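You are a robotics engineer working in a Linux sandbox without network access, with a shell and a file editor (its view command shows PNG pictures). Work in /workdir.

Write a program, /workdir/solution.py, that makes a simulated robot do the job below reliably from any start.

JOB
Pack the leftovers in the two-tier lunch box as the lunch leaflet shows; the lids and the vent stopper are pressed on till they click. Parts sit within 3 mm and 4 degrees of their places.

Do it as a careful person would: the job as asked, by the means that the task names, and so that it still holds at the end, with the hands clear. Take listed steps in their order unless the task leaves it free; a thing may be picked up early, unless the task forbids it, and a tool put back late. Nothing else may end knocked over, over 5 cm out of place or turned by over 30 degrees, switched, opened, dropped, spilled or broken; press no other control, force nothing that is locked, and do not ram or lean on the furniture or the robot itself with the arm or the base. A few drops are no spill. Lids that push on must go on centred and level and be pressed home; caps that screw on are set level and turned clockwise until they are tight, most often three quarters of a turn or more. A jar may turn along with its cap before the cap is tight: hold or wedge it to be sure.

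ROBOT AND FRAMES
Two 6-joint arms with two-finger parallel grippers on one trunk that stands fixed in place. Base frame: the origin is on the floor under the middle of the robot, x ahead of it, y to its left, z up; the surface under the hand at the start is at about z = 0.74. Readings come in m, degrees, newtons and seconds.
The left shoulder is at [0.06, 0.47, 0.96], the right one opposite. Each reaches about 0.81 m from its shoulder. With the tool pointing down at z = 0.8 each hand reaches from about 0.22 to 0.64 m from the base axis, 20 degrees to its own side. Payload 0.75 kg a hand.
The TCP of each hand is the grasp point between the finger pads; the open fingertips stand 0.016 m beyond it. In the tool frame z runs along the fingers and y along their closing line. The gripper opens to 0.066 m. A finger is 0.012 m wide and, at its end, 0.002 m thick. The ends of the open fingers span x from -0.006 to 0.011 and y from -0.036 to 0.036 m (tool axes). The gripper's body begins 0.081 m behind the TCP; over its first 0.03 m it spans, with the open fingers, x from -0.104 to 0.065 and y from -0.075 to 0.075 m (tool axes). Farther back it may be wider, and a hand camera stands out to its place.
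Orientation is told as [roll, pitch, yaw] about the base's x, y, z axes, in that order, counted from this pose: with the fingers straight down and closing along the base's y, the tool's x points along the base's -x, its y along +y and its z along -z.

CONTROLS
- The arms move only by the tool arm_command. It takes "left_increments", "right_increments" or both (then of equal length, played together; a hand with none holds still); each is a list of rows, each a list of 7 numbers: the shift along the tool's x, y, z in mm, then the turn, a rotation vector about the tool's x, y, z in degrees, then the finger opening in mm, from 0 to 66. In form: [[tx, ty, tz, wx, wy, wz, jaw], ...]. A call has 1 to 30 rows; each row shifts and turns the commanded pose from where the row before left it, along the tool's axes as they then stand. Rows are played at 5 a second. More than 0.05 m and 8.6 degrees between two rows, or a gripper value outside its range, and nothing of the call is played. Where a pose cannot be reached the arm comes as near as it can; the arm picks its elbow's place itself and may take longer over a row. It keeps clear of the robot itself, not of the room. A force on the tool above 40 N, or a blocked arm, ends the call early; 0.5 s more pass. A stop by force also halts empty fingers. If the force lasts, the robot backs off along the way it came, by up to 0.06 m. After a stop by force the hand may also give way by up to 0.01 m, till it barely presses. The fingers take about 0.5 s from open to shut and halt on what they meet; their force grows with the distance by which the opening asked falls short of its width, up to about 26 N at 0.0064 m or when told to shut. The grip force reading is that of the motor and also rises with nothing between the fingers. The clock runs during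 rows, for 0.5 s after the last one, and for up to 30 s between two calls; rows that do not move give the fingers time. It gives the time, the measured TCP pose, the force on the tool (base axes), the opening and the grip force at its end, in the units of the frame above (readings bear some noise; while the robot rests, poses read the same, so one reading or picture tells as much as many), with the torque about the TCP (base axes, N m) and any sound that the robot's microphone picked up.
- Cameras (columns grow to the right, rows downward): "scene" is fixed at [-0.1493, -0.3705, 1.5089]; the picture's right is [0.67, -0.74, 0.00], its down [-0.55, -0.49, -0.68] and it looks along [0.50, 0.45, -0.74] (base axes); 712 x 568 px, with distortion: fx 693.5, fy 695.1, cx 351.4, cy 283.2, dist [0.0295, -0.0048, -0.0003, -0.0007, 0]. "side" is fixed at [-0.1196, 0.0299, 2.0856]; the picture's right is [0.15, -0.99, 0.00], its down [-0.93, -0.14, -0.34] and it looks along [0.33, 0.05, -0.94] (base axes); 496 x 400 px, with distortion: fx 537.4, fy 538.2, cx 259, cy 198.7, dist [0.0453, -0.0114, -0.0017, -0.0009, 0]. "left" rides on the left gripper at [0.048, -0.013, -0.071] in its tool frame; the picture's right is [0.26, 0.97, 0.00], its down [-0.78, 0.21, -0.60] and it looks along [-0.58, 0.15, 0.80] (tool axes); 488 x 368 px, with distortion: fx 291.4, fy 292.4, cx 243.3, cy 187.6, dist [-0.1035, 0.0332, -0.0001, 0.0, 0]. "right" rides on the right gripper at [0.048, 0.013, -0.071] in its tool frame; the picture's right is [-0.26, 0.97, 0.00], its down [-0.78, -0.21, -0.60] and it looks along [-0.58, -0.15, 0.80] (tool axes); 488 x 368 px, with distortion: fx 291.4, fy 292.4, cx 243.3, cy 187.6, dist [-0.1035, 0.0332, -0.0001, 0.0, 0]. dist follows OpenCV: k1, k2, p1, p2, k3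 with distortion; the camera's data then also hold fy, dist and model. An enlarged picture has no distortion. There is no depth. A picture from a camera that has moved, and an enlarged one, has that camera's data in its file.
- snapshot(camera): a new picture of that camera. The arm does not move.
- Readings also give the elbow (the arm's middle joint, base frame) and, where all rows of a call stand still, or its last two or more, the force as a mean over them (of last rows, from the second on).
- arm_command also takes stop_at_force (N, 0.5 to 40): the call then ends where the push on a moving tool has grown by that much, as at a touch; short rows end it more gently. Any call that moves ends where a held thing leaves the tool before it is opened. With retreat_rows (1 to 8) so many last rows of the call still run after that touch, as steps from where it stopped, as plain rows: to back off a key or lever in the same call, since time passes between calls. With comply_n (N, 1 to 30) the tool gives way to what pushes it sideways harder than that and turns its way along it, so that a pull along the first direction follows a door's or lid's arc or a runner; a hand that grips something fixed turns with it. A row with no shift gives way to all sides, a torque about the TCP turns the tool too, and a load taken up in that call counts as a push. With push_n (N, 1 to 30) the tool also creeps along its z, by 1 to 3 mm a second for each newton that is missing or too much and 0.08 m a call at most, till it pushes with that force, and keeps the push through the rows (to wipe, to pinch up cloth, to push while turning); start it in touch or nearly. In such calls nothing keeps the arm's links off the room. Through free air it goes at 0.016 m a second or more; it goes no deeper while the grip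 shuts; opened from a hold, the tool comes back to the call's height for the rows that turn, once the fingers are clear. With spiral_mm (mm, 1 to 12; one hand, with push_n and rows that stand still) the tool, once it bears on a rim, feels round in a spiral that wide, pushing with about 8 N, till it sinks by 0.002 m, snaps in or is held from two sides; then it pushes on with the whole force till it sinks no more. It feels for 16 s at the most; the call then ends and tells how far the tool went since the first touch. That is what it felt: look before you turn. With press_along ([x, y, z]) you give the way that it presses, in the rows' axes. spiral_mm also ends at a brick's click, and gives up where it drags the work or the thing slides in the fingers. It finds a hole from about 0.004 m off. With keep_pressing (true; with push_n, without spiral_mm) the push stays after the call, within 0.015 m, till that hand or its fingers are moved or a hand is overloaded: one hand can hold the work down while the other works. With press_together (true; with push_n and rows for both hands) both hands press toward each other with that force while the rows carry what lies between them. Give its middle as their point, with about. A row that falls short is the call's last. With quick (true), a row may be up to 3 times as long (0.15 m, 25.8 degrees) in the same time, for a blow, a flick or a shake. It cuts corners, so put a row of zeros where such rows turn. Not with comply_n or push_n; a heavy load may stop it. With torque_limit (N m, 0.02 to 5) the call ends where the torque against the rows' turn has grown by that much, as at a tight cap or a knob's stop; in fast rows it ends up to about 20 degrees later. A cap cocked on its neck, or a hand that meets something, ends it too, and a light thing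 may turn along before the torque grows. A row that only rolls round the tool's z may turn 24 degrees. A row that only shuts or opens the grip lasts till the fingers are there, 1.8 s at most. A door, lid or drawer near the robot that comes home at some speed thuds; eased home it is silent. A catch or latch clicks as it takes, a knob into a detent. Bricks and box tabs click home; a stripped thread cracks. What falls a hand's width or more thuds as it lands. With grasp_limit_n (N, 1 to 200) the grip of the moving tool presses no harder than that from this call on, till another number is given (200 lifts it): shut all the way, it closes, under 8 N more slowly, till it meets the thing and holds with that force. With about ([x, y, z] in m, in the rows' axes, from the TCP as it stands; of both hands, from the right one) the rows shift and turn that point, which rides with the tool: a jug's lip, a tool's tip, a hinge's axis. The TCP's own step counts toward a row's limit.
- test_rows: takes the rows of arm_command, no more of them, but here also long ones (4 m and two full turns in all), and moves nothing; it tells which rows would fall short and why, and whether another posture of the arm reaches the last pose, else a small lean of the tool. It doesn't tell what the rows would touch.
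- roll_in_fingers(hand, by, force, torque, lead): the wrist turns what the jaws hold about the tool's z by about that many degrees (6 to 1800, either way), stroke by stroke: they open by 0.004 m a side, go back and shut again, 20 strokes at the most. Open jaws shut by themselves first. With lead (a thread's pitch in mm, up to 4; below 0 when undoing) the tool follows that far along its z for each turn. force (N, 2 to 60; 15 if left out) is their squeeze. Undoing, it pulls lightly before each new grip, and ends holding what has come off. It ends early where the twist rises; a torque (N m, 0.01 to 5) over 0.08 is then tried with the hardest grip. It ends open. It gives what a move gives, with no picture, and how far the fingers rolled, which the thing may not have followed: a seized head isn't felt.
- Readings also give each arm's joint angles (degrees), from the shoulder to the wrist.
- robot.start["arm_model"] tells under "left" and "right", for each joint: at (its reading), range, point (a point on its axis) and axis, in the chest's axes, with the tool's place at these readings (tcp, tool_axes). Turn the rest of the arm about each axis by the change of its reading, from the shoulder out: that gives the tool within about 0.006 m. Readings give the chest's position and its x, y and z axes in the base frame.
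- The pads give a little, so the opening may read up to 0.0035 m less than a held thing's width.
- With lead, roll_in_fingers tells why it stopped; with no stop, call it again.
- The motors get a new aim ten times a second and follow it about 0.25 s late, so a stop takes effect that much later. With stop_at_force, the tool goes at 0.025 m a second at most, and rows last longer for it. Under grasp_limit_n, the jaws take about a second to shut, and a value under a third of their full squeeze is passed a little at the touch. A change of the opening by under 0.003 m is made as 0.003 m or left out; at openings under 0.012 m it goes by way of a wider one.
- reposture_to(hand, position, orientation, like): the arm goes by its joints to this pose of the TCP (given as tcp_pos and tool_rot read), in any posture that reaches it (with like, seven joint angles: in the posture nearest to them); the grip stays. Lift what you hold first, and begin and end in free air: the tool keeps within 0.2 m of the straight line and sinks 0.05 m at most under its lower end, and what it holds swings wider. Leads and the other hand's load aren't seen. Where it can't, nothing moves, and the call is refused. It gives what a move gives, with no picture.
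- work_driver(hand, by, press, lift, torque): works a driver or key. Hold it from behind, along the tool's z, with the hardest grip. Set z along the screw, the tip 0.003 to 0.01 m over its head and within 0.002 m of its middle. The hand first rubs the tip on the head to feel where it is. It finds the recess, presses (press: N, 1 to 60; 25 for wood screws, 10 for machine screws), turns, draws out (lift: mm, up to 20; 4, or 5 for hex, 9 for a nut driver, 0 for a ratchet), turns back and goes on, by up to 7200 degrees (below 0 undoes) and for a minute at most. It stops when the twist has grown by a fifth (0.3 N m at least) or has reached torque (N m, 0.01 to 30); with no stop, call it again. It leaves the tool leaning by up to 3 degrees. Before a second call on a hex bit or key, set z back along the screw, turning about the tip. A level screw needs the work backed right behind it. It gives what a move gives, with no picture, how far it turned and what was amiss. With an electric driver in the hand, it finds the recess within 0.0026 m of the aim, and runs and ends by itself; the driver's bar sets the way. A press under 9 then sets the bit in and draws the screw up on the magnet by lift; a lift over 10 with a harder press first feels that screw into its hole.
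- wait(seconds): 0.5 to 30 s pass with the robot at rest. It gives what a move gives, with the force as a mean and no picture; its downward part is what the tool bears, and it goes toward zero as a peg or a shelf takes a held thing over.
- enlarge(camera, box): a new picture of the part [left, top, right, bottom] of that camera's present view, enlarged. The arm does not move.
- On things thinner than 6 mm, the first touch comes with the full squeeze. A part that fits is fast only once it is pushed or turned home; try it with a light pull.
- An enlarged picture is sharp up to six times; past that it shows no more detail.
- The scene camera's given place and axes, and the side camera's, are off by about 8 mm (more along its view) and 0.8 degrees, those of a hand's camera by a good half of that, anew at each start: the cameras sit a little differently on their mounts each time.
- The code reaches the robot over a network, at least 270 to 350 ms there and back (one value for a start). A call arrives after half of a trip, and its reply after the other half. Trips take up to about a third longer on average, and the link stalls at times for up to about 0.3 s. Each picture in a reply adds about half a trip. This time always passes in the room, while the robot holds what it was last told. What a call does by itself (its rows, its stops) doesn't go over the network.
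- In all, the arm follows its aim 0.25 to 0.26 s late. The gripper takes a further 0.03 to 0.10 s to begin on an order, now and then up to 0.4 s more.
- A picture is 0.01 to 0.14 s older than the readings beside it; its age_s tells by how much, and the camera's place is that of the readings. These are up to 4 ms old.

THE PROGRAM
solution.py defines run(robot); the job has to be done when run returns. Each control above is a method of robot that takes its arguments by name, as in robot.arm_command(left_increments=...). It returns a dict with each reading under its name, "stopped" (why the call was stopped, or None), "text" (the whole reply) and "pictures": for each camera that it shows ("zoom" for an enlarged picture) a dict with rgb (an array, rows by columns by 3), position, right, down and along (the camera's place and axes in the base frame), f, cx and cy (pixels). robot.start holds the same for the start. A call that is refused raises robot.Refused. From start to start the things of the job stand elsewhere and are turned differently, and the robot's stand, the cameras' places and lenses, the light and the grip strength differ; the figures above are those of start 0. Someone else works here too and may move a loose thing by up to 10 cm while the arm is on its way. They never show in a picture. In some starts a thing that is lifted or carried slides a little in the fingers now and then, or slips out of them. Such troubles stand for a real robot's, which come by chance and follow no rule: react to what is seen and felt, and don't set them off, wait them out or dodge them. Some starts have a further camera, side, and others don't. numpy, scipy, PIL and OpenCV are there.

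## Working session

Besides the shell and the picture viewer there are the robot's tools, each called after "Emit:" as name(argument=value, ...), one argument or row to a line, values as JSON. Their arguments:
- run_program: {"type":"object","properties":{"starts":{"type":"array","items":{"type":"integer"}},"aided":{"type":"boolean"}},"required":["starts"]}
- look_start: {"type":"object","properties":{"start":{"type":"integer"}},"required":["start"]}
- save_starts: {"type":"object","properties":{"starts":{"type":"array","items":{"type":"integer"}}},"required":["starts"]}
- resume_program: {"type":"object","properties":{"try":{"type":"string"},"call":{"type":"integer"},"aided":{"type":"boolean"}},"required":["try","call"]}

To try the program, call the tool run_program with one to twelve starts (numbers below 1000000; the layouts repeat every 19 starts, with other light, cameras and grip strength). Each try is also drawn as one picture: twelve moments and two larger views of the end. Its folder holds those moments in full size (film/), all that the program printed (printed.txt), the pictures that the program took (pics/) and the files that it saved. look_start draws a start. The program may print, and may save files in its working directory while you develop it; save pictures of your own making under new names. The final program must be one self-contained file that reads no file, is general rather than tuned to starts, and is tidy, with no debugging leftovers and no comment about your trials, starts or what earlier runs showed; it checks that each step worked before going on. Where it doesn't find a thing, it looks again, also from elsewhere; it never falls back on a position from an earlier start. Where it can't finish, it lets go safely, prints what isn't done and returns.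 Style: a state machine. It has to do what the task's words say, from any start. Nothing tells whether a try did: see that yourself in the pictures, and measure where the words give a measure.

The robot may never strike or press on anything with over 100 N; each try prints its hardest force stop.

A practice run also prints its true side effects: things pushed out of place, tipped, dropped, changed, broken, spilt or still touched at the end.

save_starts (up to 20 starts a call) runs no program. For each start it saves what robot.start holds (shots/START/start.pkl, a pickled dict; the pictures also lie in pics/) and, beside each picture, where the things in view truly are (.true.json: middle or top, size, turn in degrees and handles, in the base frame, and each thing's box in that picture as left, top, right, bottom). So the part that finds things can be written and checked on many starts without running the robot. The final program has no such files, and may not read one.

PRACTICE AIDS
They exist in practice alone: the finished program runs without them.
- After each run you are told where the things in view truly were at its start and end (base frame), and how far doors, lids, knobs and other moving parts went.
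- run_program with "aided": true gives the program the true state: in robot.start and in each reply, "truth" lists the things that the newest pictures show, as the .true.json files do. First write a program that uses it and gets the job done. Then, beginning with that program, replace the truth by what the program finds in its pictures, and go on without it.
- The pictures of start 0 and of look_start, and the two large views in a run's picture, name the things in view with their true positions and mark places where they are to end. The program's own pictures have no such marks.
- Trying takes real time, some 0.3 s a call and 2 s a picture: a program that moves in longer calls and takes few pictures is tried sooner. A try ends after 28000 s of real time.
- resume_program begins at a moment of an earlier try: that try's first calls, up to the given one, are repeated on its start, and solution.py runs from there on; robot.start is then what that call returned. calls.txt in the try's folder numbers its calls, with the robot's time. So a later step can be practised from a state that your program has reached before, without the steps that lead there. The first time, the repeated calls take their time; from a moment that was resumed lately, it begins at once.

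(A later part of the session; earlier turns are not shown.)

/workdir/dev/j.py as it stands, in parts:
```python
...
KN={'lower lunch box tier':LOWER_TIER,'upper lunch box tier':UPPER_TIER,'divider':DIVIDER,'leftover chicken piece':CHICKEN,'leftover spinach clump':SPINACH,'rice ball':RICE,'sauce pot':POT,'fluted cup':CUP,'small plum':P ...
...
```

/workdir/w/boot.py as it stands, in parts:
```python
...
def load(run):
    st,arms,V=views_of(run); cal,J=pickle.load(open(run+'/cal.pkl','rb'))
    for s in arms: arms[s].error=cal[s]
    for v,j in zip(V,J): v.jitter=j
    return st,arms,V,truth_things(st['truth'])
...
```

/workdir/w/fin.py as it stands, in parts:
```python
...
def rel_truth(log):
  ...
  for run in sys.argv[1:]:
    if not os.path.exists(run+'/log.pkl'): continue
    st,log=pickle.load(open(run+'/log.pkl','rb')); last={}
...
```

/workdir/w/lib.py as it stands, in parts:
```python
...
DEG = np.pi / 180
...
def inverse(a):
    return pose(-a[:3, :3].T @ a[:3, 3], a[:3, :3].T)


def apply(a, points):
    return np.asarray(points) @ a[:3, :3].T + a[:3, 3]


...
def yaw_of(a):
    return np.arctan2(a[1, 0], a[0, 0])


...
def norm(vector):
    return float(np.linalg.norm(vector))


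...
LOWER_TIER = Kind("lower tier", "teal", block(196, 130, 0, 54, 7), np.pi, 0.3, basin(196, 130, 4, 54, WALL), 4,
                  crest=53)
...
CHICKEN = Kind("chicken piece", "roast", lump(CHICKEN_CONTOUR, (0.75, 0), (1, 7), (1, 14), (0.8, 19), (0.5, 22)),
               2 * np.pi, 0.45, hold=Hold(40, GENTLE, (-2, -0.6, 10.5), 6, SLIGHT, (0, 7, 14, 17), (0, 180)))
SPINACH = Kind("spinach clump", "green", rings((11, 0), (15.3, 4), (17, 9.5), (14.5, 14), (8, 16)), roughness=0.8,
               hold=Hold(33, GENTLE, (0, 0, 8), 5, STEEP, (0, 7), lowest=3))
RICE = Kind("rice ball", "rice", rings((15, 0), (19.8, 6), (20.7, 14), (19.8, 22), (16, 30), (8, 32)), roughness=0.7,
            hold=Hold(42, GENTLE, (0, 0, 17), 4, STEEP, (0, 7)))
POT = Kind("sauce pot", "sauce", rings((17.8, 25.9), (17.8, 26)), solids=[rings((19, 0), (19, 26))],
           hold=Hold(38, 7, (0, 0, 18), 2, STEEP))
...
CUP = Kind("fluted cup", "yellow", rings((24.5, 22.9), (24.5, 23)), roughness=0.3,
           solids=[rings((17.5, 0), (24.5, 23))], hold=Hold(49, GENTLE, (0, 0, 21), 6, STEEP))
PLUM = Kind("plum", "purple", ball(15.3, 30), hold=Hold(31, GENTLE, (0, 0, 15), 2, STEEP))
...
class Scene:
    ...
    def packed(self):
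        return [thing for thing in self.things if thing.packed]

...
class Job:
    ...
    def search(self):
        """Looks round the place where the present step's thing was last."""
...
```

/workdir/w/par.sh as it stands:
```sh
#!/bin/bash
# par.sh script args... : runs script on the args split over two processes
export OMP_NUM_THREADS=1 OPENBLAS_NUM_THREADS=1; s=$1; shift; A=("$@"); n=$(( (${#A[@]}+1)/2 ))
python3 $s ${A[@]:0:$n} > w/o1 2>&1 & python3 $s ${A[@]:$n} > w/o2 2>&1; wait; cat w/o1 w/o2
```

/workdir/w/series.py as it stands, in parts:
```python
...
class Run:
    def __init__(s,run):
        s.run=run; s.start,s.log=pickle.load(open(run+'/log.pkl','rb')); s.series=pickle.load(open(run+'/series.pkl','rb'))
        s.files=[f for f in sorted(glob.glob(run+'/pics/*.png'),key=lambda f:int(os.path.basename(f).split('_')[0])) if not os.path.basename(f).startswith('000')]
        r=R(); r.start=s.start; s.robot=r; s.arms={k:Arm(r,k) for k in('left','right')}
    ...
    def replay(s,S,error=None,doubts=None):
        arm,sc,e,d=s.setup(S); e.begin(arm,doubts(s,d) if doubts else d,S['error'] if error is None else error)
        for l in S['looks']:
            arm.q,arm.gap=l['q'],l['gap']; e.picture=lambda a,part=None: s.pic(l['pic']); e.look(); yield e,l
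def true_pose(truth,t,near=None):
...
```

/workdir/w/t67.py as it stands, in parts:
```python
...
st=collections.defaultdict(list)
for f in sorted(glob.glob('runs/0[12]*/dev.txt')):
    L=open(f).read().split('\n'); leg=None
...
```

View /workdir/w/a.png

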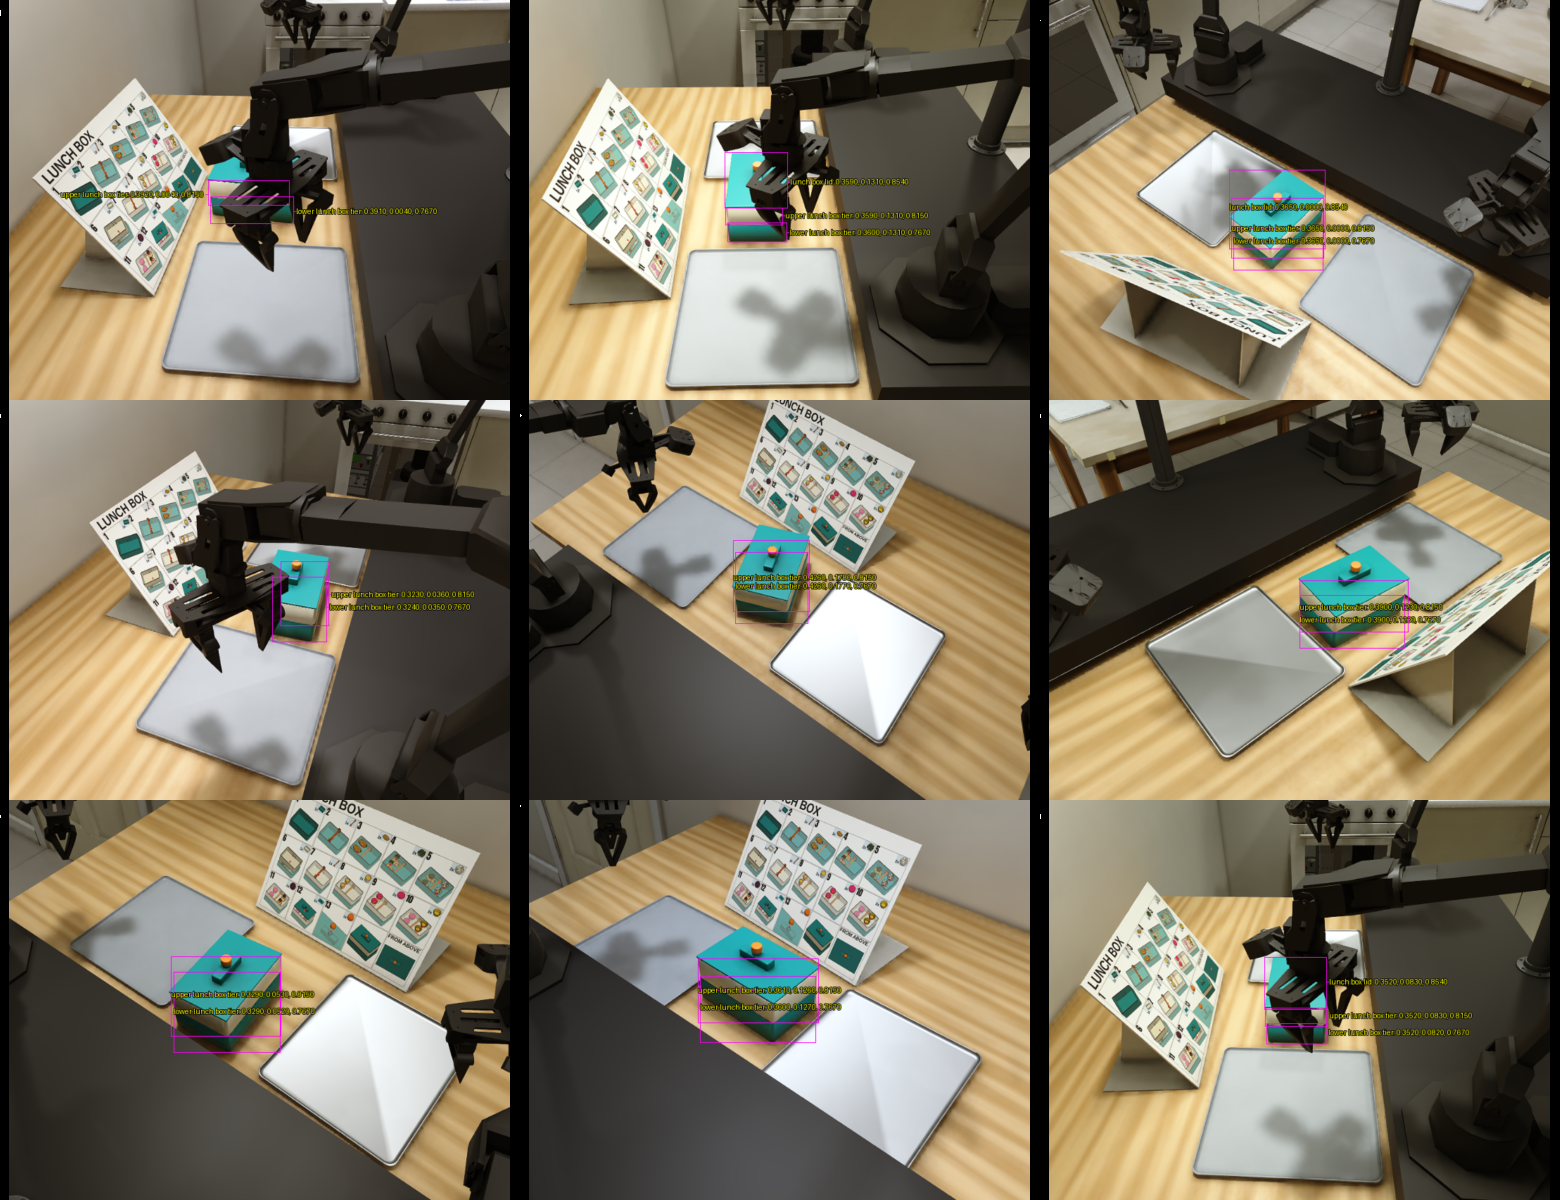

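```bash
cd /workdir && cat > w/t71.py <<'E'
from fin import *
import re,collections
D=collections.defaultdict(list)
for run in sys.argv[1:]:
    if not os.path.exists(run+'/log.pkl'): continue
    st,log=pickle.load(open(run+'/log.pkl','rb')); H=rel_truth(log); last={}
    for n,row in H:
        for key,off,yaw,z in row: last[key]=norm(off)
    for l in open(run+'/dev.txt'):
        m=re.match(r'  (RESULT|OFF) (.*?) \[(.*?)\] yaw (\S+) TRUE \[(.*?)\] yaw (\S+)',l)
        if m and m[2][:3] in('chi','spi','ric','clo','flu','plu','sau'):
            e,t=np.array(m[3].split(),float),np.array(m[5].split(),float)
            if norm((e-t)[:2])>5: continue
            s=np.sign(t[:2]); c=re.search(r'corr (\d+)',l)
            D[m[2]].append((m[1]=='RESULT',*(e[:2]*s-(51,31)),*(t[:2]*s-(51,31)),int(c[1]) if c else -1,*(e-t)[:2],int(run[9:].replace('start','').strip('_')[-2:].strip('_t'))))
for k,v in D.items():
    v=np.array(v,float); r=v[v[:,0]>0]; err=v[:,1:3]-v[:,3:5]
    print('%-14s n %d/%d corr %.2f | est rms %s | true mean %s rms %s max %.1f | est-true (outward) mean %s sd %s | raw mean %s'%(k,len(r),len(v),r[:,5].mean(),np.sqrt((r[:,1:3]**2).mean(0)),r[:,3:5].mean(0),np.sqrt((r[:,3:5]**2).mean(0)),np.linalg.norm(r[:,3:5],axis=1).max(),err.mean(0),err.std(0),v[:,6:8].mean(0)))
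E
python3 w/t71.py runs/023_* runs/025_*; python3 w/fin.py runs/023_* runs/025_*
```

```text
chicken piece  n 34/68 corr 0.91 | est rms [0.69 0.89] | true mean [-0.24 -0.16] rms [1.08 0.92] max 2.6 | est-true (outward) mean [ 0.25 -0.25] sd [0.79 0.61] | raw mean [-0.25 -0.1 ]
spinach clump  n 32/47 corr 0.47 | est rms [0.76 0.91] | true mean [-0.52  0.09] rms [1.08 1.06] max 2.8 | est-true (outward) mean [ 0.41 -0.12] sd [0.77 0.59] | raw mean [-0.41 -0.03]
rice ball      n 32/43 corr 0.34 | est rms [0.64 0.8 ] | true mean [0.02 0.05] rms [0.86 0.98] max 2.7 | est-true (outward) mean [-0.02 -0.18] sd [0.65 0.67] | raw mean [-0.02  0.22]
sauce pot      n 32/47 corr 0.47 | est rms [0.7  0.74] | true mean [-0.05  0.01] rms [0.95 0.84] max 2.4 | est-true (outward) mean [ 0.05 -0.01] sd [0.48 0.42] | raw mean [-0.05  0.02]
closed pot     n 28/45 corr 0.61 | est rms [0.82 0.82] | true mean [-0.04  0.04] rms [0.93 0.89] max 1.9 | est-true (outward) mean [-0.1  -0.08] sd [0.45 0.38] | raw mean [ 0.1  -0.04]
fluted cup     n 31/53 corr 0.77 | est rms [1.09 0.93] | true mean [-0.13  0.05] rms [1.13 0.95] max 4.1 | est-true (outward) mean [-0.36 -0.08] sd [0.4  0.38] | raw mean [-0.36  0.05]
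plum           n 28/32 corr 0.14 | est rms [0.81 1.14] | true mean [-0.04 -0.48] rms [0.82 1.23] max 2.8 | est-true (outward) mean [-0.08 -0.1 ] sd [0.42 0.45] | raw mean [-0.08  0.26]
023_start11 div:1.0 chi:1.3/-2 chi:1.5 spi:1.9 spi:1.1 ric:0.5 ric:0.5 upp:1.0 div2:0.0 sau:1.3 sau:1.1 flu:1.5 flu:1.9 plu:1.5 plu:2.6
023_start13 div:1.4 chi:0.5 chi:0.5 spi:2.0 spi:0.5 ric:0.5 ric:1.5 upp:1.4 div2:0.0 sau:0.5 sau:0.5 flu:2.4 flu:1.0 plu:1.2 plu:0.6
023_start14 div:0.0 chi:1.3/-2 chi:1.6 spi:2.2 spi:1.6 ric:1.5 ric:2.7 upp:1.4 div2:1.0 sau:2.1 sau:0.8 flu*2.9 flu:1.1 plu:1.6 plu:1.0
023_start15 div:0.0 chi:1.6 chi:1.1/-2 spi:1.6 spi:0.7 ric:1.9 ric:2.1 upp:1.0 div2:0.0 sau:0.7 sau:1.2 flu:0.7 flu:0.7 plu*3.0 plu:0.7
023_start17 div:1.4 chi:2.2 chi:2.2 spi:1.3 spi:0.8 ric:1.5 ric:1.9 upp:1.4 div2:1.0 sau:1.2 sau:1.6
023_start18 div:1.0 chi:2.2 chi:0.7 spi:1.2 spi:0.7 ric:0.7 ric:1.0 upp:1.0 div2:1.0 sau:0.3 sau:1.6 flu:0.7 flu:1.2 plu:0.8 plu:1.3
023_start3 div:0.0 chi:1.0 chi:0.0/-2 spi:1.0 spi:1.4 ric:1.4 ric:1.4 upp:1.0 div2:0.0 sau:0.0 sau:1.0 flu:2.2 flu:1.4 plu:1.0 plu:1.4
023_start5 div:0.0 chi:2.2 chi:1.0 spi:1.4 spi:1.4 ric:1.0 ric:1.4 upp:1.4 div2:1.4 sau:1.4 sau:1.0
023_start8 div:0.0 chi:2.1 chi:0.6 spi*2.8 spi:0.9 ric:0.9 ric:0.7 upp:1.4 div2:1.0 sau:1.7 sau:1.6 flu:2.6 flu*4.5 plu:2.6 plu:1.4
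023_start9 div:1.0 chi:2.4 chi:2.4/2 spi*4.3 spi*4.2 ric:2.3 ric:1.7 upp:1.0 div2:0.0 sau:1.9 sau:1.5 flu:2.1 flu:0.3 plu*3.0 plu:1.8
025_start19 div:0.0 chi:1.2 chi:1.2 spi*3.4 spi:1.2 ric:0.5 ric:0.5 upp:1.0 div2:1.0 sau:1.8 sau:1.5 flu:2.5 flu:0.6 plu:1.5 plu:0.6
025_start20 div:1.4 chi*11.8/2
025_start21 div:1.0 chi:1.2 chi:0.5 spi:1.2 spi:0.5 ric:1.7 ric:1.8 upp:1.0 div2:1.0 sau:0.7 sau:0.2 flu:1.8 flu:0.7 plu:1.8 plu:0.7
025_start22 div:1.0 chi*11.3/3
025_start24 div:1.0 chi:2.1/2 chi:0.8 spi:2.2 spi:1.2 ric:1.3 ric:0.8 upp:1.0 div2:1.0 sau:1.2 sau:0.3 flu:0.8 flu:1.2 plu:2.1 plu:0.2
025_start25 div:0.0 chi:2.3 chi:2.1 spi:2.3 spi:1.3 ric:0.2 ric:1.7 upp:0.0 div2:1.0 sau:1.2 sau:1.3 flu:2.3 flu:1.1 plu:1.0 plu:0.3
025_start26 div:1.0 chi:1.5 chi:1.9 spi:2.4 spi:1.4 ric:0.8 ric:0.7 upp:1.0 div2:1.0 sau:0.5 sau:0.9 flu:1.4 flu:1.4 plu:0.5 plu:1.4
025_start27 div:0.0 chi:0.5 chi:1.8 spi:2.4 spi:1.7 ric:1.4 ric:1.7 upp:0.0 div2:1.0 sau:1.8 sau:1.6 flu:1.6 flu:1.7 plu:0.6 plu:0.5
025_start28 div:0.0 chi:1.8/2
```

```bash
cd /workdir && cat w/t59.py | head -30; cat > w/t72.py <<'E'
from fin import *
import re
for run in sys.argv[1:]:
    if not os.path.exists(run+'/log.pkl'): continue
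    st,log=pickle.load(open(run+'/log.pkl','rb')); states=[]
    for l in open(run+'/dev.txt'):
        m=re.match(r'> (\w+) (.*?) call (\d+)',l)
        if m: states.append((int(m[3]),m[1],m[2][:3]))
    prev=None; out=[]; items={}
    for n,(name,k,rep,p) in enumerate(log):
        tr=rep.get('truth')
        if not tr: continue
        b=[u for u in tr if u['name'].startswith('lower')]
        if not b: continue
        b=b[0]; cur=np.r_[np.array(b['centre'][:2])*1e3,b['yaw']]
        now=[np.array(u['centre'])*1e3 for u in tr if KN.get(u['name']) in (CHICKEN,RICE,SPINACH) and norm(np.array(u['centre'][:2])*1e3-cur[:2])<70 and u['centre'][2]<.78]
        if prev is not None and norm(cur-prev[1])>1.3:
            d=[min((a-c for c in prev[2]),key=norm) for a in now if prev[2]]; d=[x[:2] for x in d if norm(x)<8]
            ss=[s for s in states if prev[0]<=s[0]<=n]
            out.append('   %d-%d box %s items %s (%d) %s %s'%(prev[0],n,cur-prev[1],np.mean(d,0) if d else '',len(d),ss[0][2] if ss else '',[s[1] for s in ss if s[1] in('grasp','set_down','press','release')]))
        prev=(n+1,cur,now)
    print(run[5:]); print('\n'.join(out))
E
python3 w/t72.py runs/023_* runs/025_start{19,21,24,25,26,27}
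```

```text
"""moves of the lower tier by state, and drift of its contents after the upper tier is on"""
from fin import *
import re,collections
tot=collections.Counter()
for run in sys.argv[1:]:
    if not os.path.exists(run+'/log.pkl'): continue
    st,log=pickle.load(open(run+'/log.pkl','rb')); states={0:'start'}
    for l in open(run+'/dev.txt'):
        m=re.match(r'> (.*) call (\d+)',l)
        if m: states[int(m.group(2))]=m.group(1)
    ref=None; ev=[]; first=None
    for n,(name,k,rep,p) in enumerate(log,1):
        for u in rep.get('truth') or []:
            if u['name'].startswith('lower'):
                c=np.array(u['centre'][:2])*1e3
                if ref is not None and norm(c-ref)>.5:
                    s=states[max(k for k in states if k<n)]; d=c-ref
                    ev.append((n,s,d))
                ref=c
    # merge by state
    out=[]
    for n,s,d in ev:
        if out and out[-1][1]==s and n-out[-1][0]<25: out[-1][2]=out[-1][2]+d
        else: out.append([n,s,d])
    out=[o for o in out if norm(o[2])>.5]
    for n,s,d in out:
        if norm(d)<20: tot[s]+=norm(d)
    H=rel_truth(log); up=min([k for k,v in states.items() if 'upper' in v],default=10**6)
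    a={};b={}
    for n,row in H:
023_start11

023_start13
   530-530 box [-1.  1.  0.] items [-0.5  0.5] (6)  []
023_start14
   179-179 box [-1. -2.  0.] items [ 0. -1.] (2) chi ['release']
023_start15
   64-64 box [1. 1. 1.] items  (0)  []
023_start17
   64-64 box [-2.  0.  0.] items  (0)  []
   604-604 box [ 0. -1.  1.] items [-0.33 -0.33] (6)  []
   636-636 box [-1.  1.  0.] items [-1.   0.5] (6)  []
023_start18
   201-201 box [-1. -1.  0.] items [ 0. -1.] (2)  []
023_start3
   66-66 box [-1.  1.  0.] items  (0)  []
   67-67 box [ 1. -1.  0.] items  (0)  []
   519-519 box [ 1. -1.  0.] items [ 0.83 -0.83] (6)  []
023_start5
   61-61 box [-2.  0. -1.] items  (0)  []
   189-189 box [ 1. -1.  0.] items [1. 0.] (1)  []
   214-214 box [ 1. -1.  0.] items [0. 0.] (1)  []
   784-784 box [-1.  1.  0.] items [0.   0.33] (6)  []
023_start8
   60-60 box [ 1. -1.  0.] items  (0)  []
   61-61 box [-1.  1.  0.] items  (0)  []
   499-499 box [ 2. -4.  0.] items [ 2.   -3.83] (6)  []
023_start9
   38-38 box [-47. -43.   0.] items  (0)  []
   68-68 box [-1.  1.  0.] items  (0)  []
   1301-1301 box [-1.  2.  0.] items [-0.5   0.67] (6)  []
025_start19
   65-65 box [-1.  1.  0.] items  (0)  []
   1153-1153 box [-1.  2.  0.] items [-0.5  0.5] (6)  []
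025_start21
   59-59 box [-1.  1.  0.] items  (0)  []
   196-196 box [ 1. -1.  0.] items [ 1. -1.] (1)  []
   281-281 box [ 1.  0. -1.] items [2. 0.] (1)  []
025_start24
   1304-1304 box [-1.  1.  0.] items [-0.67  0.33] (6)  []
025_start25
   38-38 box [53. 14.  0.] items  (0)  []
025_start26
   59-59 box [ 1. -1.  0.] items  (0)  []
   60-60 box [-2.  1.  0.] items  (0)  []
   62-62 box [ 2. -1.  0.] items  (0)  []
   477-477 box [-1.  1.  0.] items [-0.83  0.17] (6)  []
   487-487 box [ 1. -1.  0.] items [ 1.67 -0.17] (6)  []
   536-536 box [1. 1. 0.] items [0.67 1.  ] (6)  []
   542-542 box [-1.  1.  0.] items [-1.  1.] (6)  []
025_start27
   1521-1521 box [-1.  2.  0.] items [-1.    1.17] (6)  []
```

```bash
cd /workdir && cat > w/t73.py <<'E'
from fin import *
import re
for run in sys.argv[1:]:
    st,log=pickle.load(open(run+'/log.pkl','rb')); txt=open(run+'/dev.txt').read()
    m=re.search(r'> approach lid call (\d+)',txt)
    if not m: continue
    states={int(m[3]):m[1]+' '+m[2][:3] for m in re.finditer(r'> (\w+) (.*?) call (\d+)',txt)}
    prev=None; print(run[5:]); name_='?'
    for n in range(int(m[1]),len(log)):
        name,k,rep,p=log[n]; name_=states.get(n,name_)
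        tr=rep.get('truth') or []; b=[u for u in tr if u['name'].startswith('lower')]
        if not b: continue
        cur=np.r_[np.array(b[0]['centre'][:2])*1e3,b[0]['yaw']]
        it={i:np.array(u['centre'][:2])*1e3 for i,u in enumerate(tr) if KN.get(u['name']) in (CHICKEN,RICE,SPINACH,POT,CUP,PLUM)}
        if prev is not None and norm(cur-prev[0])>.5:
            d=[min((a-c for c in prev[1].values()),key=norm) for a in it.values()]
            s='left' if 'left_increments' in k else 'right'
            print('  ',n+1,name_,'box',cur-prev[0],'items',np.mean(d,0),'rows',len(k.get(s+'_increments',[])),'F',log[n-1][2].get(s+'_ft_force'),'->',rep.get(s+'_ft_force'),rep.get('heard'),'tcp',np.array(rep[s+'_tcp_pos'])*1e3-np.array(log[n-1][2].get(s+'_tcp_pos',rep[s+'_tcp_pos']))*1e3)
        prev=cur,it
E
python3 w/t73.py runs/023_start{3,8,9,11,13,14,15,18} runs/025_start{19,21,24,25,26,27}; grep -A32 "> set_down lid" runs/025_start27/dev.txt | cut -c1-150
```

```text
023_start3
023_start8
   1630 press ven box [0. 1. 0.] items [0. 0.] rows 3 F [-1.7, 2.3, 13.2] -> [-0.3, 0.4, 20.8] None tcp [ 0.2 -0.1  0. ]
023_start9
   1302 set_down lid box [-1.  2.  0.] items [-0.17  0.5 ] rows 4 F [0.0, -1.0, -2.5] -> [0.3, -2.4, -2.0] None tcp [-0.8  0.2 -1.7]
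   1330 press lid box [0. 1. 0.] items [0.08 0.92] rows 9 F [-3.7, 4.3, -2.1] -> [0.9, -3.1, -0.8] None tcp [ 5.9  2.8 38. ]
023_start11
   1108 press lid box [-1.  0.  0.] items [0. 0.] rows 3 F [0.7, -0.5, 20.8] -> [0.2, 1.3, 26.0] None tcp [ 0.1 -0.1 -0.7]
   1109 press lid box [1. 0. 0.] items [0.08 0.  ] rows 3 F [0.2, 1.3, 26.0] -> [4.8, -3.4, 4.9] None tcp [-0.1 -0.1  0.1]
   1176 set_down ven box [-1.  0.  0.] items [-0.67  0.33] rows 5 F [3.9, -4.2, 0.3] -> [-3.0, 2.7, -3.3] None tcp [ -1.2   0.8 -10.6]
023_start13
   1238 press lid box [-1.  0.  0.] items [0. 0.] rows 3 F [-0.3, 2.0, 5.0] -> [-0.5, -1.5, 11.1] None tcp [-0.1  0.2 -0.2]
   1242 press lid box [1. 0. 0.] items [ 0.   -0.08] rows 3 F [-1.2, 2.9, 25.3] -> [-0.4, -0.1, 3.3] None tcp [-0.2 -0.4 -0.2]
   1322 set_down ven box [-1.  0.  0.] items [-0.33  0.5 ] rows 4 F [-0.8, 2.4, -0.4] -> [-2.9, 1.6, -2.2] None tcp [-0.4  0.7 -2.5]
023_start14
   899 set_down lid box [-1.  0.  0.] items [-0.17  0.  ] rows 4 F [-1.5, 1.8, -1.1] -> [4.3, -8.9, 4.0] None tcp [ 0.4  0.4 -5.5]
023_start15
023_start18
   905 press ven box [0. 1. 0.] items [0. 0.] rows 3 F [-1.0, 2.0, 14.9] -> [0.0, 1.9, 16.5] snap tcp [ 0.  -0.1 -1. ]
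025_start19
   1154 set_down lid box [-1.  2.  0.] items [-0.42  0.5 ] rows 5 F [1.4, -2.2, -1.8] -> [-0.4, 2.1, -3.0] None tcp [-0.8  2.  -9.2]
   1155 set_down lid box [-1.  0.  0.] items [0. 0.] rows 4 F [-0.4, 2.1, -3.0] -> [0.4, 0.2, -1.2] None tcp [ 0.5 -1.   2.1]
   1156 set_down lid box [1. 0. 0.] items [ 0.08 -0.08] rows 4 F [0.4, 0.2, -1.2] -> [0.8, -0.3, -1.7] None tcp [ 0.8 -1.3 -0.4]
   1171 press lid box [-1.  0.  0.] items [0. 0.] rows 3 F [-1.1, 0.8, 4.6] -> [-2.1, 2.6, 8.8] None tcp [-0.1  0.  -0.2]
   1172 press lid box [1. 0. 0.] items [0. 0.] rows 3 F [-2.1, 2.6, 8.8] -> [0.1, -0.4, 16.8] None tcp [ 0.1  0.  -0.2]
   1276 set_down ven box [-1.  0.  0.] items [-0.08  0.08] rows 5 F [2.6, -2.3, -0.4] -> [-2.4, 2.5, -1.3] None tcp [-0.5  0.2 -9.6]
   1277 set_down ven box [1. 0. 0.] items [ 0.17 -0.17] rows 4 F [-2.4, 2.5, -1.3] -> [-2.3, 2.1, -2.0] None tcp [ 0.8 -0.2 -0.5]
   1278 set_down ven box [-1.  0.  0.] items [-0.17  0.42] rows 4 F [-2.3, 2.1, -2.0] -> [1.5, 0.0, 0.6] None tcp [-1.   0.5 -2. ]
025_start21
025_start24
   1305 set_down lid box [-1.  1.  0.] items [-0.42  0.25] rows 4 F [-0.9, 1.5, -1.8] -> [-1.3, 1.3, -2.7] None tcp [-0.8  1.1 -2.3]
025_start25
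   1386 set_down ven box [0. 1. 0.] items [-0.58  0.42] rows 4 F [4.8, -3.6, 0.9] -> [4.4, -3.6, 1.0] None tcp [-1.1  0.4 -0.6]
   1405 press ven box [-1.  0.  0.] items [-0.08  0.  ] rows 3 F [-0.3, 2.8, 4.5] -> [0.5, 1.3, 9.6] None tcp [ 0.2  0.1 -0.2]
025_start26
   1118 press lid box [-1.  0.  0.] items [0. 0.] rows 3 F [2.2, -1.8, 5.1] -> [2.1, -1.5, 10.2] None tcp [ 0.   0.1 -0.2]
025_start27
   1429 set_down lid box [0. 1. 0.] items [0.   0.08] rows 4 F [-0.4, 0.5, -1.6] -> [-0.5, -1.0, -2.5] None tcp [-0.2 -0.5 -2.3]
   1447 press lid box [ 0. -1.  0.] items [0. 0.] rows 3 F [-2.7, 2.8, 14.2] -> [-3.0, 2.9, 19.7] None tcp [ 0.1 -0.1 -0.1]
   1522 set_down ven box [-1.  2.  0.] items [-0.92  0.83] rows 4 F [2.5, -3.0, -0.1] -> [-2.5, 3.6, -0.9] None tcp [-0.7  0.7  1.1]
   1523 set_down ven box [ 0. -1.  0.] items [ 0.17 -0.17] rows 4 F [-2.5, 3.6, -0.9] -> [-0.3, -0.8, 1.4] None tcp [ 0.6 -0.6 -2.4]
> set_down lid call 1423 t=3060
  settle 1427 (0.3 -0.3 -0.4|-0.1 0.0 0.1) F [ 0.2  0.2 -1.7]
  settle 1428 (0.0 0.4 -0.7|0.0 -0.0 -0.1) F [-0.4  0.5 -1.6]
  lower 1429 entry 11 (-0.2 -0.1 -0.1|-0.0 0.2 -0.0) F [-0.5 -1.  -2.5]
> release lid call 1429 t=3075
> press lid call 1432 t=3080
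  look 1434 cal (0.2 0.1 0.2|0.0 -0.1 -0.0) box (0.0 0.0 0.0|0.0 0.0 0.0) lid:135/135 +1
  look 1436 cal (0.1 0.4 -0.6|0.1 0.0 0.0) box (0.0 0.0 0.0|0.0 0.0 0.0) lid:117/117 +1
  settle 1441 (-0.2 -0.0 -0.1|0.0 0.1 -0.1) F [ 0.7 -2.5 -0.8]
  settle 1442 (0.5 -0.1 -0.3|-0.0 -0.2 -0.1) F [ 0.8 -1.4 -0.5]
  lower 1443 entry 12 (-0.3 0.1 1.4|-0.1 0.0 0.1) F [-1.5  1.7  0.9]
  push 1444 8 (-0.3 0.4 -0.0|0.1 0.0 0.1) z 865.4 F [-4.   3.9  3.6]
  push 1445 12 (-0.3 0.3 -0.2|-0.0 0.0 0.1) z 865.2 F [-1.   2.1  8.3]
  push 1446 16 (-0.3 0.2 -0.1|-0.0 0.0 0.1) z 865.1 F [-2.7  2.8 14.2]
  push 1447 20 (-0.2 0.1 -0.1|-0.0 0.0 -0.0) z 865.0 F [-3.   2.9 19.7]
  HEARD 1448 snap
  push 1448 24 (-0.0 0.1 -1.0|-0.0 0.0 -0.0) z 864.0 F [ 1.8 -1.1 28.7]
  push 1449 28 (-0.0 0.1 -0.0|-0.0 0.0 -0.0) z 864.0 F [-1.4  2.1 29.9]
  push 1450 0 (-0.1 0.0 0.2|-0.1 0.1 0.0) z 864.2 F [-1.   0.7  3.6]
> check lid call 1452 t=3124
  look 1455 cal (-0.2 -0.3 -1.7|0.1 0.2 -0.0) box (0.0 0.0 0.0|0.0 0.0 0.0) lid:137/137 +1
  look 1456 cal (-0.4 -0.3 -2.2|0.1 0.2 0.1) box (0.0 0.0 0.0|0.0 0.0 0.0) lid:139/139 +0
  others
> tick_off lid call 1456 t=3129
  RESULT lid [-0.5 -1.6 45.1] yaw 0.3  corr 0 setb 0
> search vent stopper call 1456 t=3129
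  look 1462 cal (0.0 0.0 0.0|0.0 0.0 0.0) box (0.0 0.0 0.0|0.0 0.0 0.0)  +0
  look 1464 cal (0.0 0.0 0.0|0.0 0.0 0.0) box (0.0 0.0 0.0|0.0 0.0 0.0)  +0
  look 1466 cal (0.0 0.0 0.0|0.0 0.0 0.0) box (0.0 0.0 0.0|0.0 0.0 0.0)  +0
> plan vent stopper call 1466 t=3146
  leg right relay cost 3.0 pick [ 0.    0.   43.62] place [254.93 -34.32 770.  ] [  0.     0.   132.57] open 35 cpu 1.1
> approach vent stopper call 1471 t=3152
  look 1473 cal (-1.0 -1.0 -1.2|-0.3 0.3 0.0) box (0.3 0.2 0.0|-0.0 -0.0 0.2) lid:16/16 ven:22/24 +0
```

```bash
cd /workdir && cat > w/t74.py <<'E'
from fin import *
import re
for run in sys.argv[1:]:
    st,log=pickle.load(open(run+'/log.pkl','rb')); txt=open(run+'/dev.txt').read()
    states={int(m[3]):m[1]+' '+m[2][:3] for m in re.finditer(r'> (\w+) (.*?) call (\d+)',txt)}
    n0=int(re.search(r'> plan upper tier call (\d+)',txt)[1]); print(run[5:]); name_='?'; ref=None; prev=None
    for n in range(n0-3,len(log)):
        name,k,rep,p=log[n]; name_=states.get(n,name_)
        tr=rep.get('truth') or []; it=[u for u in tr if KN.get(u['name']) in (LOWER_TIER,CHICKEN,RICE,SPINACH)]
        if ref is None:
            if len(it)==7: ref=sorted([(u['name'],np.array(u['centre'][:2])*1e3,u['yaw']) for u in it],key=lambda r:(not r[0].startswith('lower'),r[0])); cur=[np.zeros(3) for r in ref]; print('   ',[(r[0][-9:],*r[1],r[2]) for r in ref])
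            continue
        for i,(nm,c,y) in enumerate(ref):
            for u in it:
                if u['name']==nm and norm(np.array(u['centre'][:2])*1e3-c)<12: cur[i]=np.r_[np.array(u['centre'][:2])*1e3-c,u['yaw']-y].round()
        now=np.array(cur)
        if prev is None or np.abs(now-prev)[:,:2].sum()>1.5:
            print('  %5d %-14s'%(n+1,name_),'  '.join('%2d%2d%s'%(*c[:2],'/%d'%c[2] if c[2] else '  ') for c in cur)); prev=now
E
python3 w/t74.py runs/023_start9 runs/025_start{19,24,25} | cut -c1-330
```

```text
023_start9
    [(' box tier', np.float64(337.0), np.float64(64.0), -178.0), ('ken piece', np.float64(287.0), np.float64(31.0), 2.0), ('ken piece', np.float64(286.0), np.float64(93.0), 3.0), ('ach clump', np.float64(288.0), np.float64(30.0), -30.0), ('ach clump', np.float64(285.0), np.float64(91.0), -162.0), ('rice ball', np.float64(390.0),
    542 check ric       0 0     0 0     0 0     0 0     0 0     0 0     0 0  
    600 set_down upp    0 0     0 1     0 0     1 0/1   0 1     0 1     0 0  
    603 set_down upp    0 1     0 1     0 1     0 1/1   0 1     0 2     0 1  
    672 set_down div    0 2     0 2     0 2     1 2/1   0 2     0 2     0 2  
    678 set_down div    0 2     0 2     0 2/1   1 2/1   0 2     0 3     0 3  
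   1129 release flu     0 3     0 2     0 2/1   1 2/1   0 3/1   0 4     0 3/1
   1302 set_down lid   -1 5     0 3    -1 3/1   1 3/1  -1 3     0 5/1  -1 4/1
   1328 press lid      -1 5     0 3    -1 3/1   0 3/1  -1 4     0 5/1  -1 4/1
   1330 press lid      -1 6     0 4    -1 4/1   1 4/1  -1 5/1   0 7/1  -1 6/1
025_start19
    [(' box tier', np.float64(363.0), np.float64(130.0), -91.0), ('ken piece', np.float64(395.0), np.float64(181.0), -91.0), ('ken piece', np.float64(333.0), np.float64(183.0), -90.0), ('ach clump', np.float64(396.0), np.float64(180.0), -78.0), ('ach clump', np.float64(333.0), np.float64(182.0), -68.0), ('rice ball', np.float64(
    466 check ric       0 0     0 0     0 0     0 0     0 0     0 0     0 0  
    838 press pot       0 0    -1 0     0 0     0 0     0 0     0 0     0 1  
    841 press pot       0 0    -1 0     0 0     0 0    -1 1     0 0     0 1  
   1154 set_down lid   -1 2    -1 0    -1 0     0 1    -1 1    -1 1    -1 2  
   1278 set_down ven   -2 2    -1 1    -1 1    -1 1    -1 1    -1 2    -2 2  
   1294 press ven      -2 2    -1 1    -1 1    -1 1    -1 1    -1 1    -1 2  
025_start24
    [(' box tier', np.float64(395.0), np.float64(121.0), -88.0), ('ken piece', np.float64(425.0), np.float64(172.0), -86.0), ('ken piece', np.float64(363.0), np.float64(171.0), -87.0), ('ach clump', np.float64(425.0), np.float64(172.0), -65.0), ('ach clump', np.float64(364.0), np.float64(170.0), 159.0), ('rice ball', np.float64(
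    530 check ric       0 0     0 0     0 0     0 0     0 0     0 0     0 0  
    552 set_down upp    0 0    -1 0     0 0     0 0    -1 1     0 0    -1 0  
    582 set_down div   -1 0    -2 0    -1 0    -1 0    -2 1    -1 0    -1 1  
    928 press pot      -1 0    -2 0    -1 0    -1 0    -2 1    -1 0    -2 0  
   1305 set_down lid   -2 1    -3 0    -2 1    -2 0    -2 1    -2 0    -2 1  
   1442 press ven      -2 1    -3 1    -2 1    -2 0    -3 1    -2 0    -2 1  
025_start25
    [(' box tier', np.float64(435.0), np.float64(144.0), -92.0), ('ken piece', np.float64(468.0), np.float64(193.0), -93.0), ('ken piece', np.float64(406.0), np.float64(194.0), -93.0), ('ach clump', np.float64(468.0), np.float64(192.0), -84.0), ('ach clump', np.float64(405.0), np.float64(196.0), 169.0), ('rice ball', np.float64(
    549 check ric       0 0     0 0     0 0     0 0     0 0     0 0     0 0  
    603 set_down div   -1 0     0 0    -1 1     0 0     0 0    -1 0     0 1  
    760 press pot      -1 0     0 0    -1 1     0 1    -1 0    -1 0     0 1  
   1386 set_down ven   -1 1    -1 0    -1 1    -1 1    -1 0    -1 1    -1 1  
   1406 press ven      -2 1    -1 0    -2 1    -1 1    -1 0    -1 1    -1 1  
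   1408 press ven      -2 1    -1 0    -2 1    -1 1    -2 0    -2 1    -1 1  
```

```bash
cd /workdir && cat > w/t75.py <<'E'
from series import *
import collections
D=collections.defaultdict(list)
for run in sys.argv[1:]:
    if not os.path.exists(run+'/series.pkl'): continue
    r=Run(run)
    for S in r.series:
        if S['state']!='check' or len(S['looks'])<2 or S['box'] is None or S['things'][S['box']][0]!='lower tier': continue
        if S['things'][S['thing']][0] not in ('spinach clump','rice ball','chicken piece'): continue
        for e,l in r.replay(S): pass
        tr=l['truth']; B=true_pose(tr,r.box)
        if B is None: continue
        cam=inverse(r.box.pose)@e.views[-1].camera
        for t in e.scene.packed():
            if t.kind in (SPINACH,RICE,CHICKEN):
                c=[u for u in tr if KN.get(u['name']) is t.kind]
                if not c: continue
                p=apply(B@inverse(r.box.pose),t.middle); i=min(range(len(c)),key=lambda i:norm(c[i]['centre']-p)); u=c[i]
                if norm(u['centre']-p)>.006: continue
                d=(apply(inverse(r.box.pose),t.middle)-apply(inverse(B),u['centre']))*1e3
                rel=apply(inverse(B),u['centre'])*1e3
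                D[t.kind.name].append((run[5:],S['n'],t is r.thing,*d,u['yaw']*DEG-yaw_of(B),*rel[:2],*(cam[:3,3]*1e3),*u['size']))
pickle.dump(dict(D),open('w/t75_%s.pkl'%sys.argv[1][5:],'wb'))
E
rm -f w/t75_*.pkl; time w/par.sh w/t75.py runs/023_* runs/025_*; ls w/t75_*
```

```text
w/t75_023_start11.pkl
w/t75_025_start19.pkl
real	0m50.332s
user	1m16.578s
sys	0m1.629s
```

```bash
cd /workdir && cat > w/t76.py <<'E'
import pickle,glob,numpy as np,collections
np.set_printoptions(precision=2,suppress=True,linewidth=200)
D=collections.defaultdict(list)
for f in glob.glob('w/t75_*.pkl'):
    for k,v in pickle.load(open(f,'rb')).items(): D[k]+=v
for k,v in D.items():
    A=np.array([x[2:] for x in v],float); print(k,len(v),'sizes',collections.Counter(tuple(a[-3:]) for a in A))
    for size in set(tuple(a[-3:]) for a in A):
        a=A[np.all(A[:,-3:]==size,1)]; d=a[:,1:3]; yaw=a[:,4]; c,s=np.cos(yaw),np.sin(yaw)
        own=np.c_[c*d[:,0]+s*d[:,1],-s*d[:,0]+c*d[:,1]]
        ray=a[:,7:9]-a[:,5:7]; ray/=a[:,9:10]
        # regress: own const (2), box const x, outward y, ray
        X=np.zeros((2*len(a),5)); X[0::2,0]=c; X[1::2,0]=s; X[0::2,1]=-s; X[1::2,1]=c; X[0::2,2]=1; X[1::2,3]=np.sign(a[:,6]); X[:,4]=ray.ravel()
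        w=np.linalg.lstsq(X,d.ravel(),rcond=None)[0]; res=(d.ravel()-X@w).reshape(-1,2)
        print('  ',size,len(a),'mean',d.mean(0),'sd',d.std(0),'own mean',own.mean(0),'| fit own',w[:2],'boxx %.2f outy %.2f ray %.2f'%tuple(w[2:]),'res',res.std(0),'max',np.linalg.norm(d,axis=1).max().round(1),'slant',np.linalg.norm(ray,axis=1).mean().round(2),'dz',a[:,3].mean().round(1))
    # repeatability within a run for the same item
    G=collections.defaultdict(list)
    for x in v: G[x[0],round(x[6]/.05),round(x[7]),round(x[8])].append(x[3:5])
    print('   repeat sd',np.sqrt(np.mean([np.var(g,0,ddof=1) for g in G.values() if len(g)>2],0)))
E
python3 w/t76.py
```

```text
chicken piece 272 sizes Counter({(np.float64(0.07), np.float64(0.04), np.float64(0.022)): 272})
   (np.float64(0.07), np.float64(0.04), np.float64(0.022)) 272 mean [-0.4   0.05] sd [0.61 0.42] own mean [-0.39  0.05] | fit own [2.12 0.06] boxx -2.50 outy -0.11 ray -0.11 res [0.62 0.4 ] max 2.0 slant 0.15 dz 0.1
   repeat sd [0.08 0.09]
spinach clump 157 sizes Counter({(np.float64(0.033), np.float64(0.033), np.float64(0.016)): 157})
   (np.float64(0.033), np.float64(0.033), np.float64(0.016)) 157 mean [-0.45 -0.04] sd [0.72 0.56] own mean [-0.63 -0.2 ] | fit own [-0.52 -0.22] boxx -0.23 outy 0.09 ray 0.55 res [0.6  0.45] max 2.0 slant 0.16 dz 0.0
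   repeat sd [0.09 0.11]
rice ball 68 sizes Counter({(np.float64(0.042), np.float64(0.042), np.float64(0.032)): 68})
   (np.float64(0.042), np.float64(0.042), np.float64(0.032)) 68 mean [0.02 0.18] sd [0.61 0.64] own mean [-0.2  -0.46] | fit own [-0.23 -0.45] boxx -0.34 outy -0.05 ray -1.44 res [0.53 0.45] max 1.7 slant 0.3 dz 0.0
   repeat sd [0.07 0.1 ]
```

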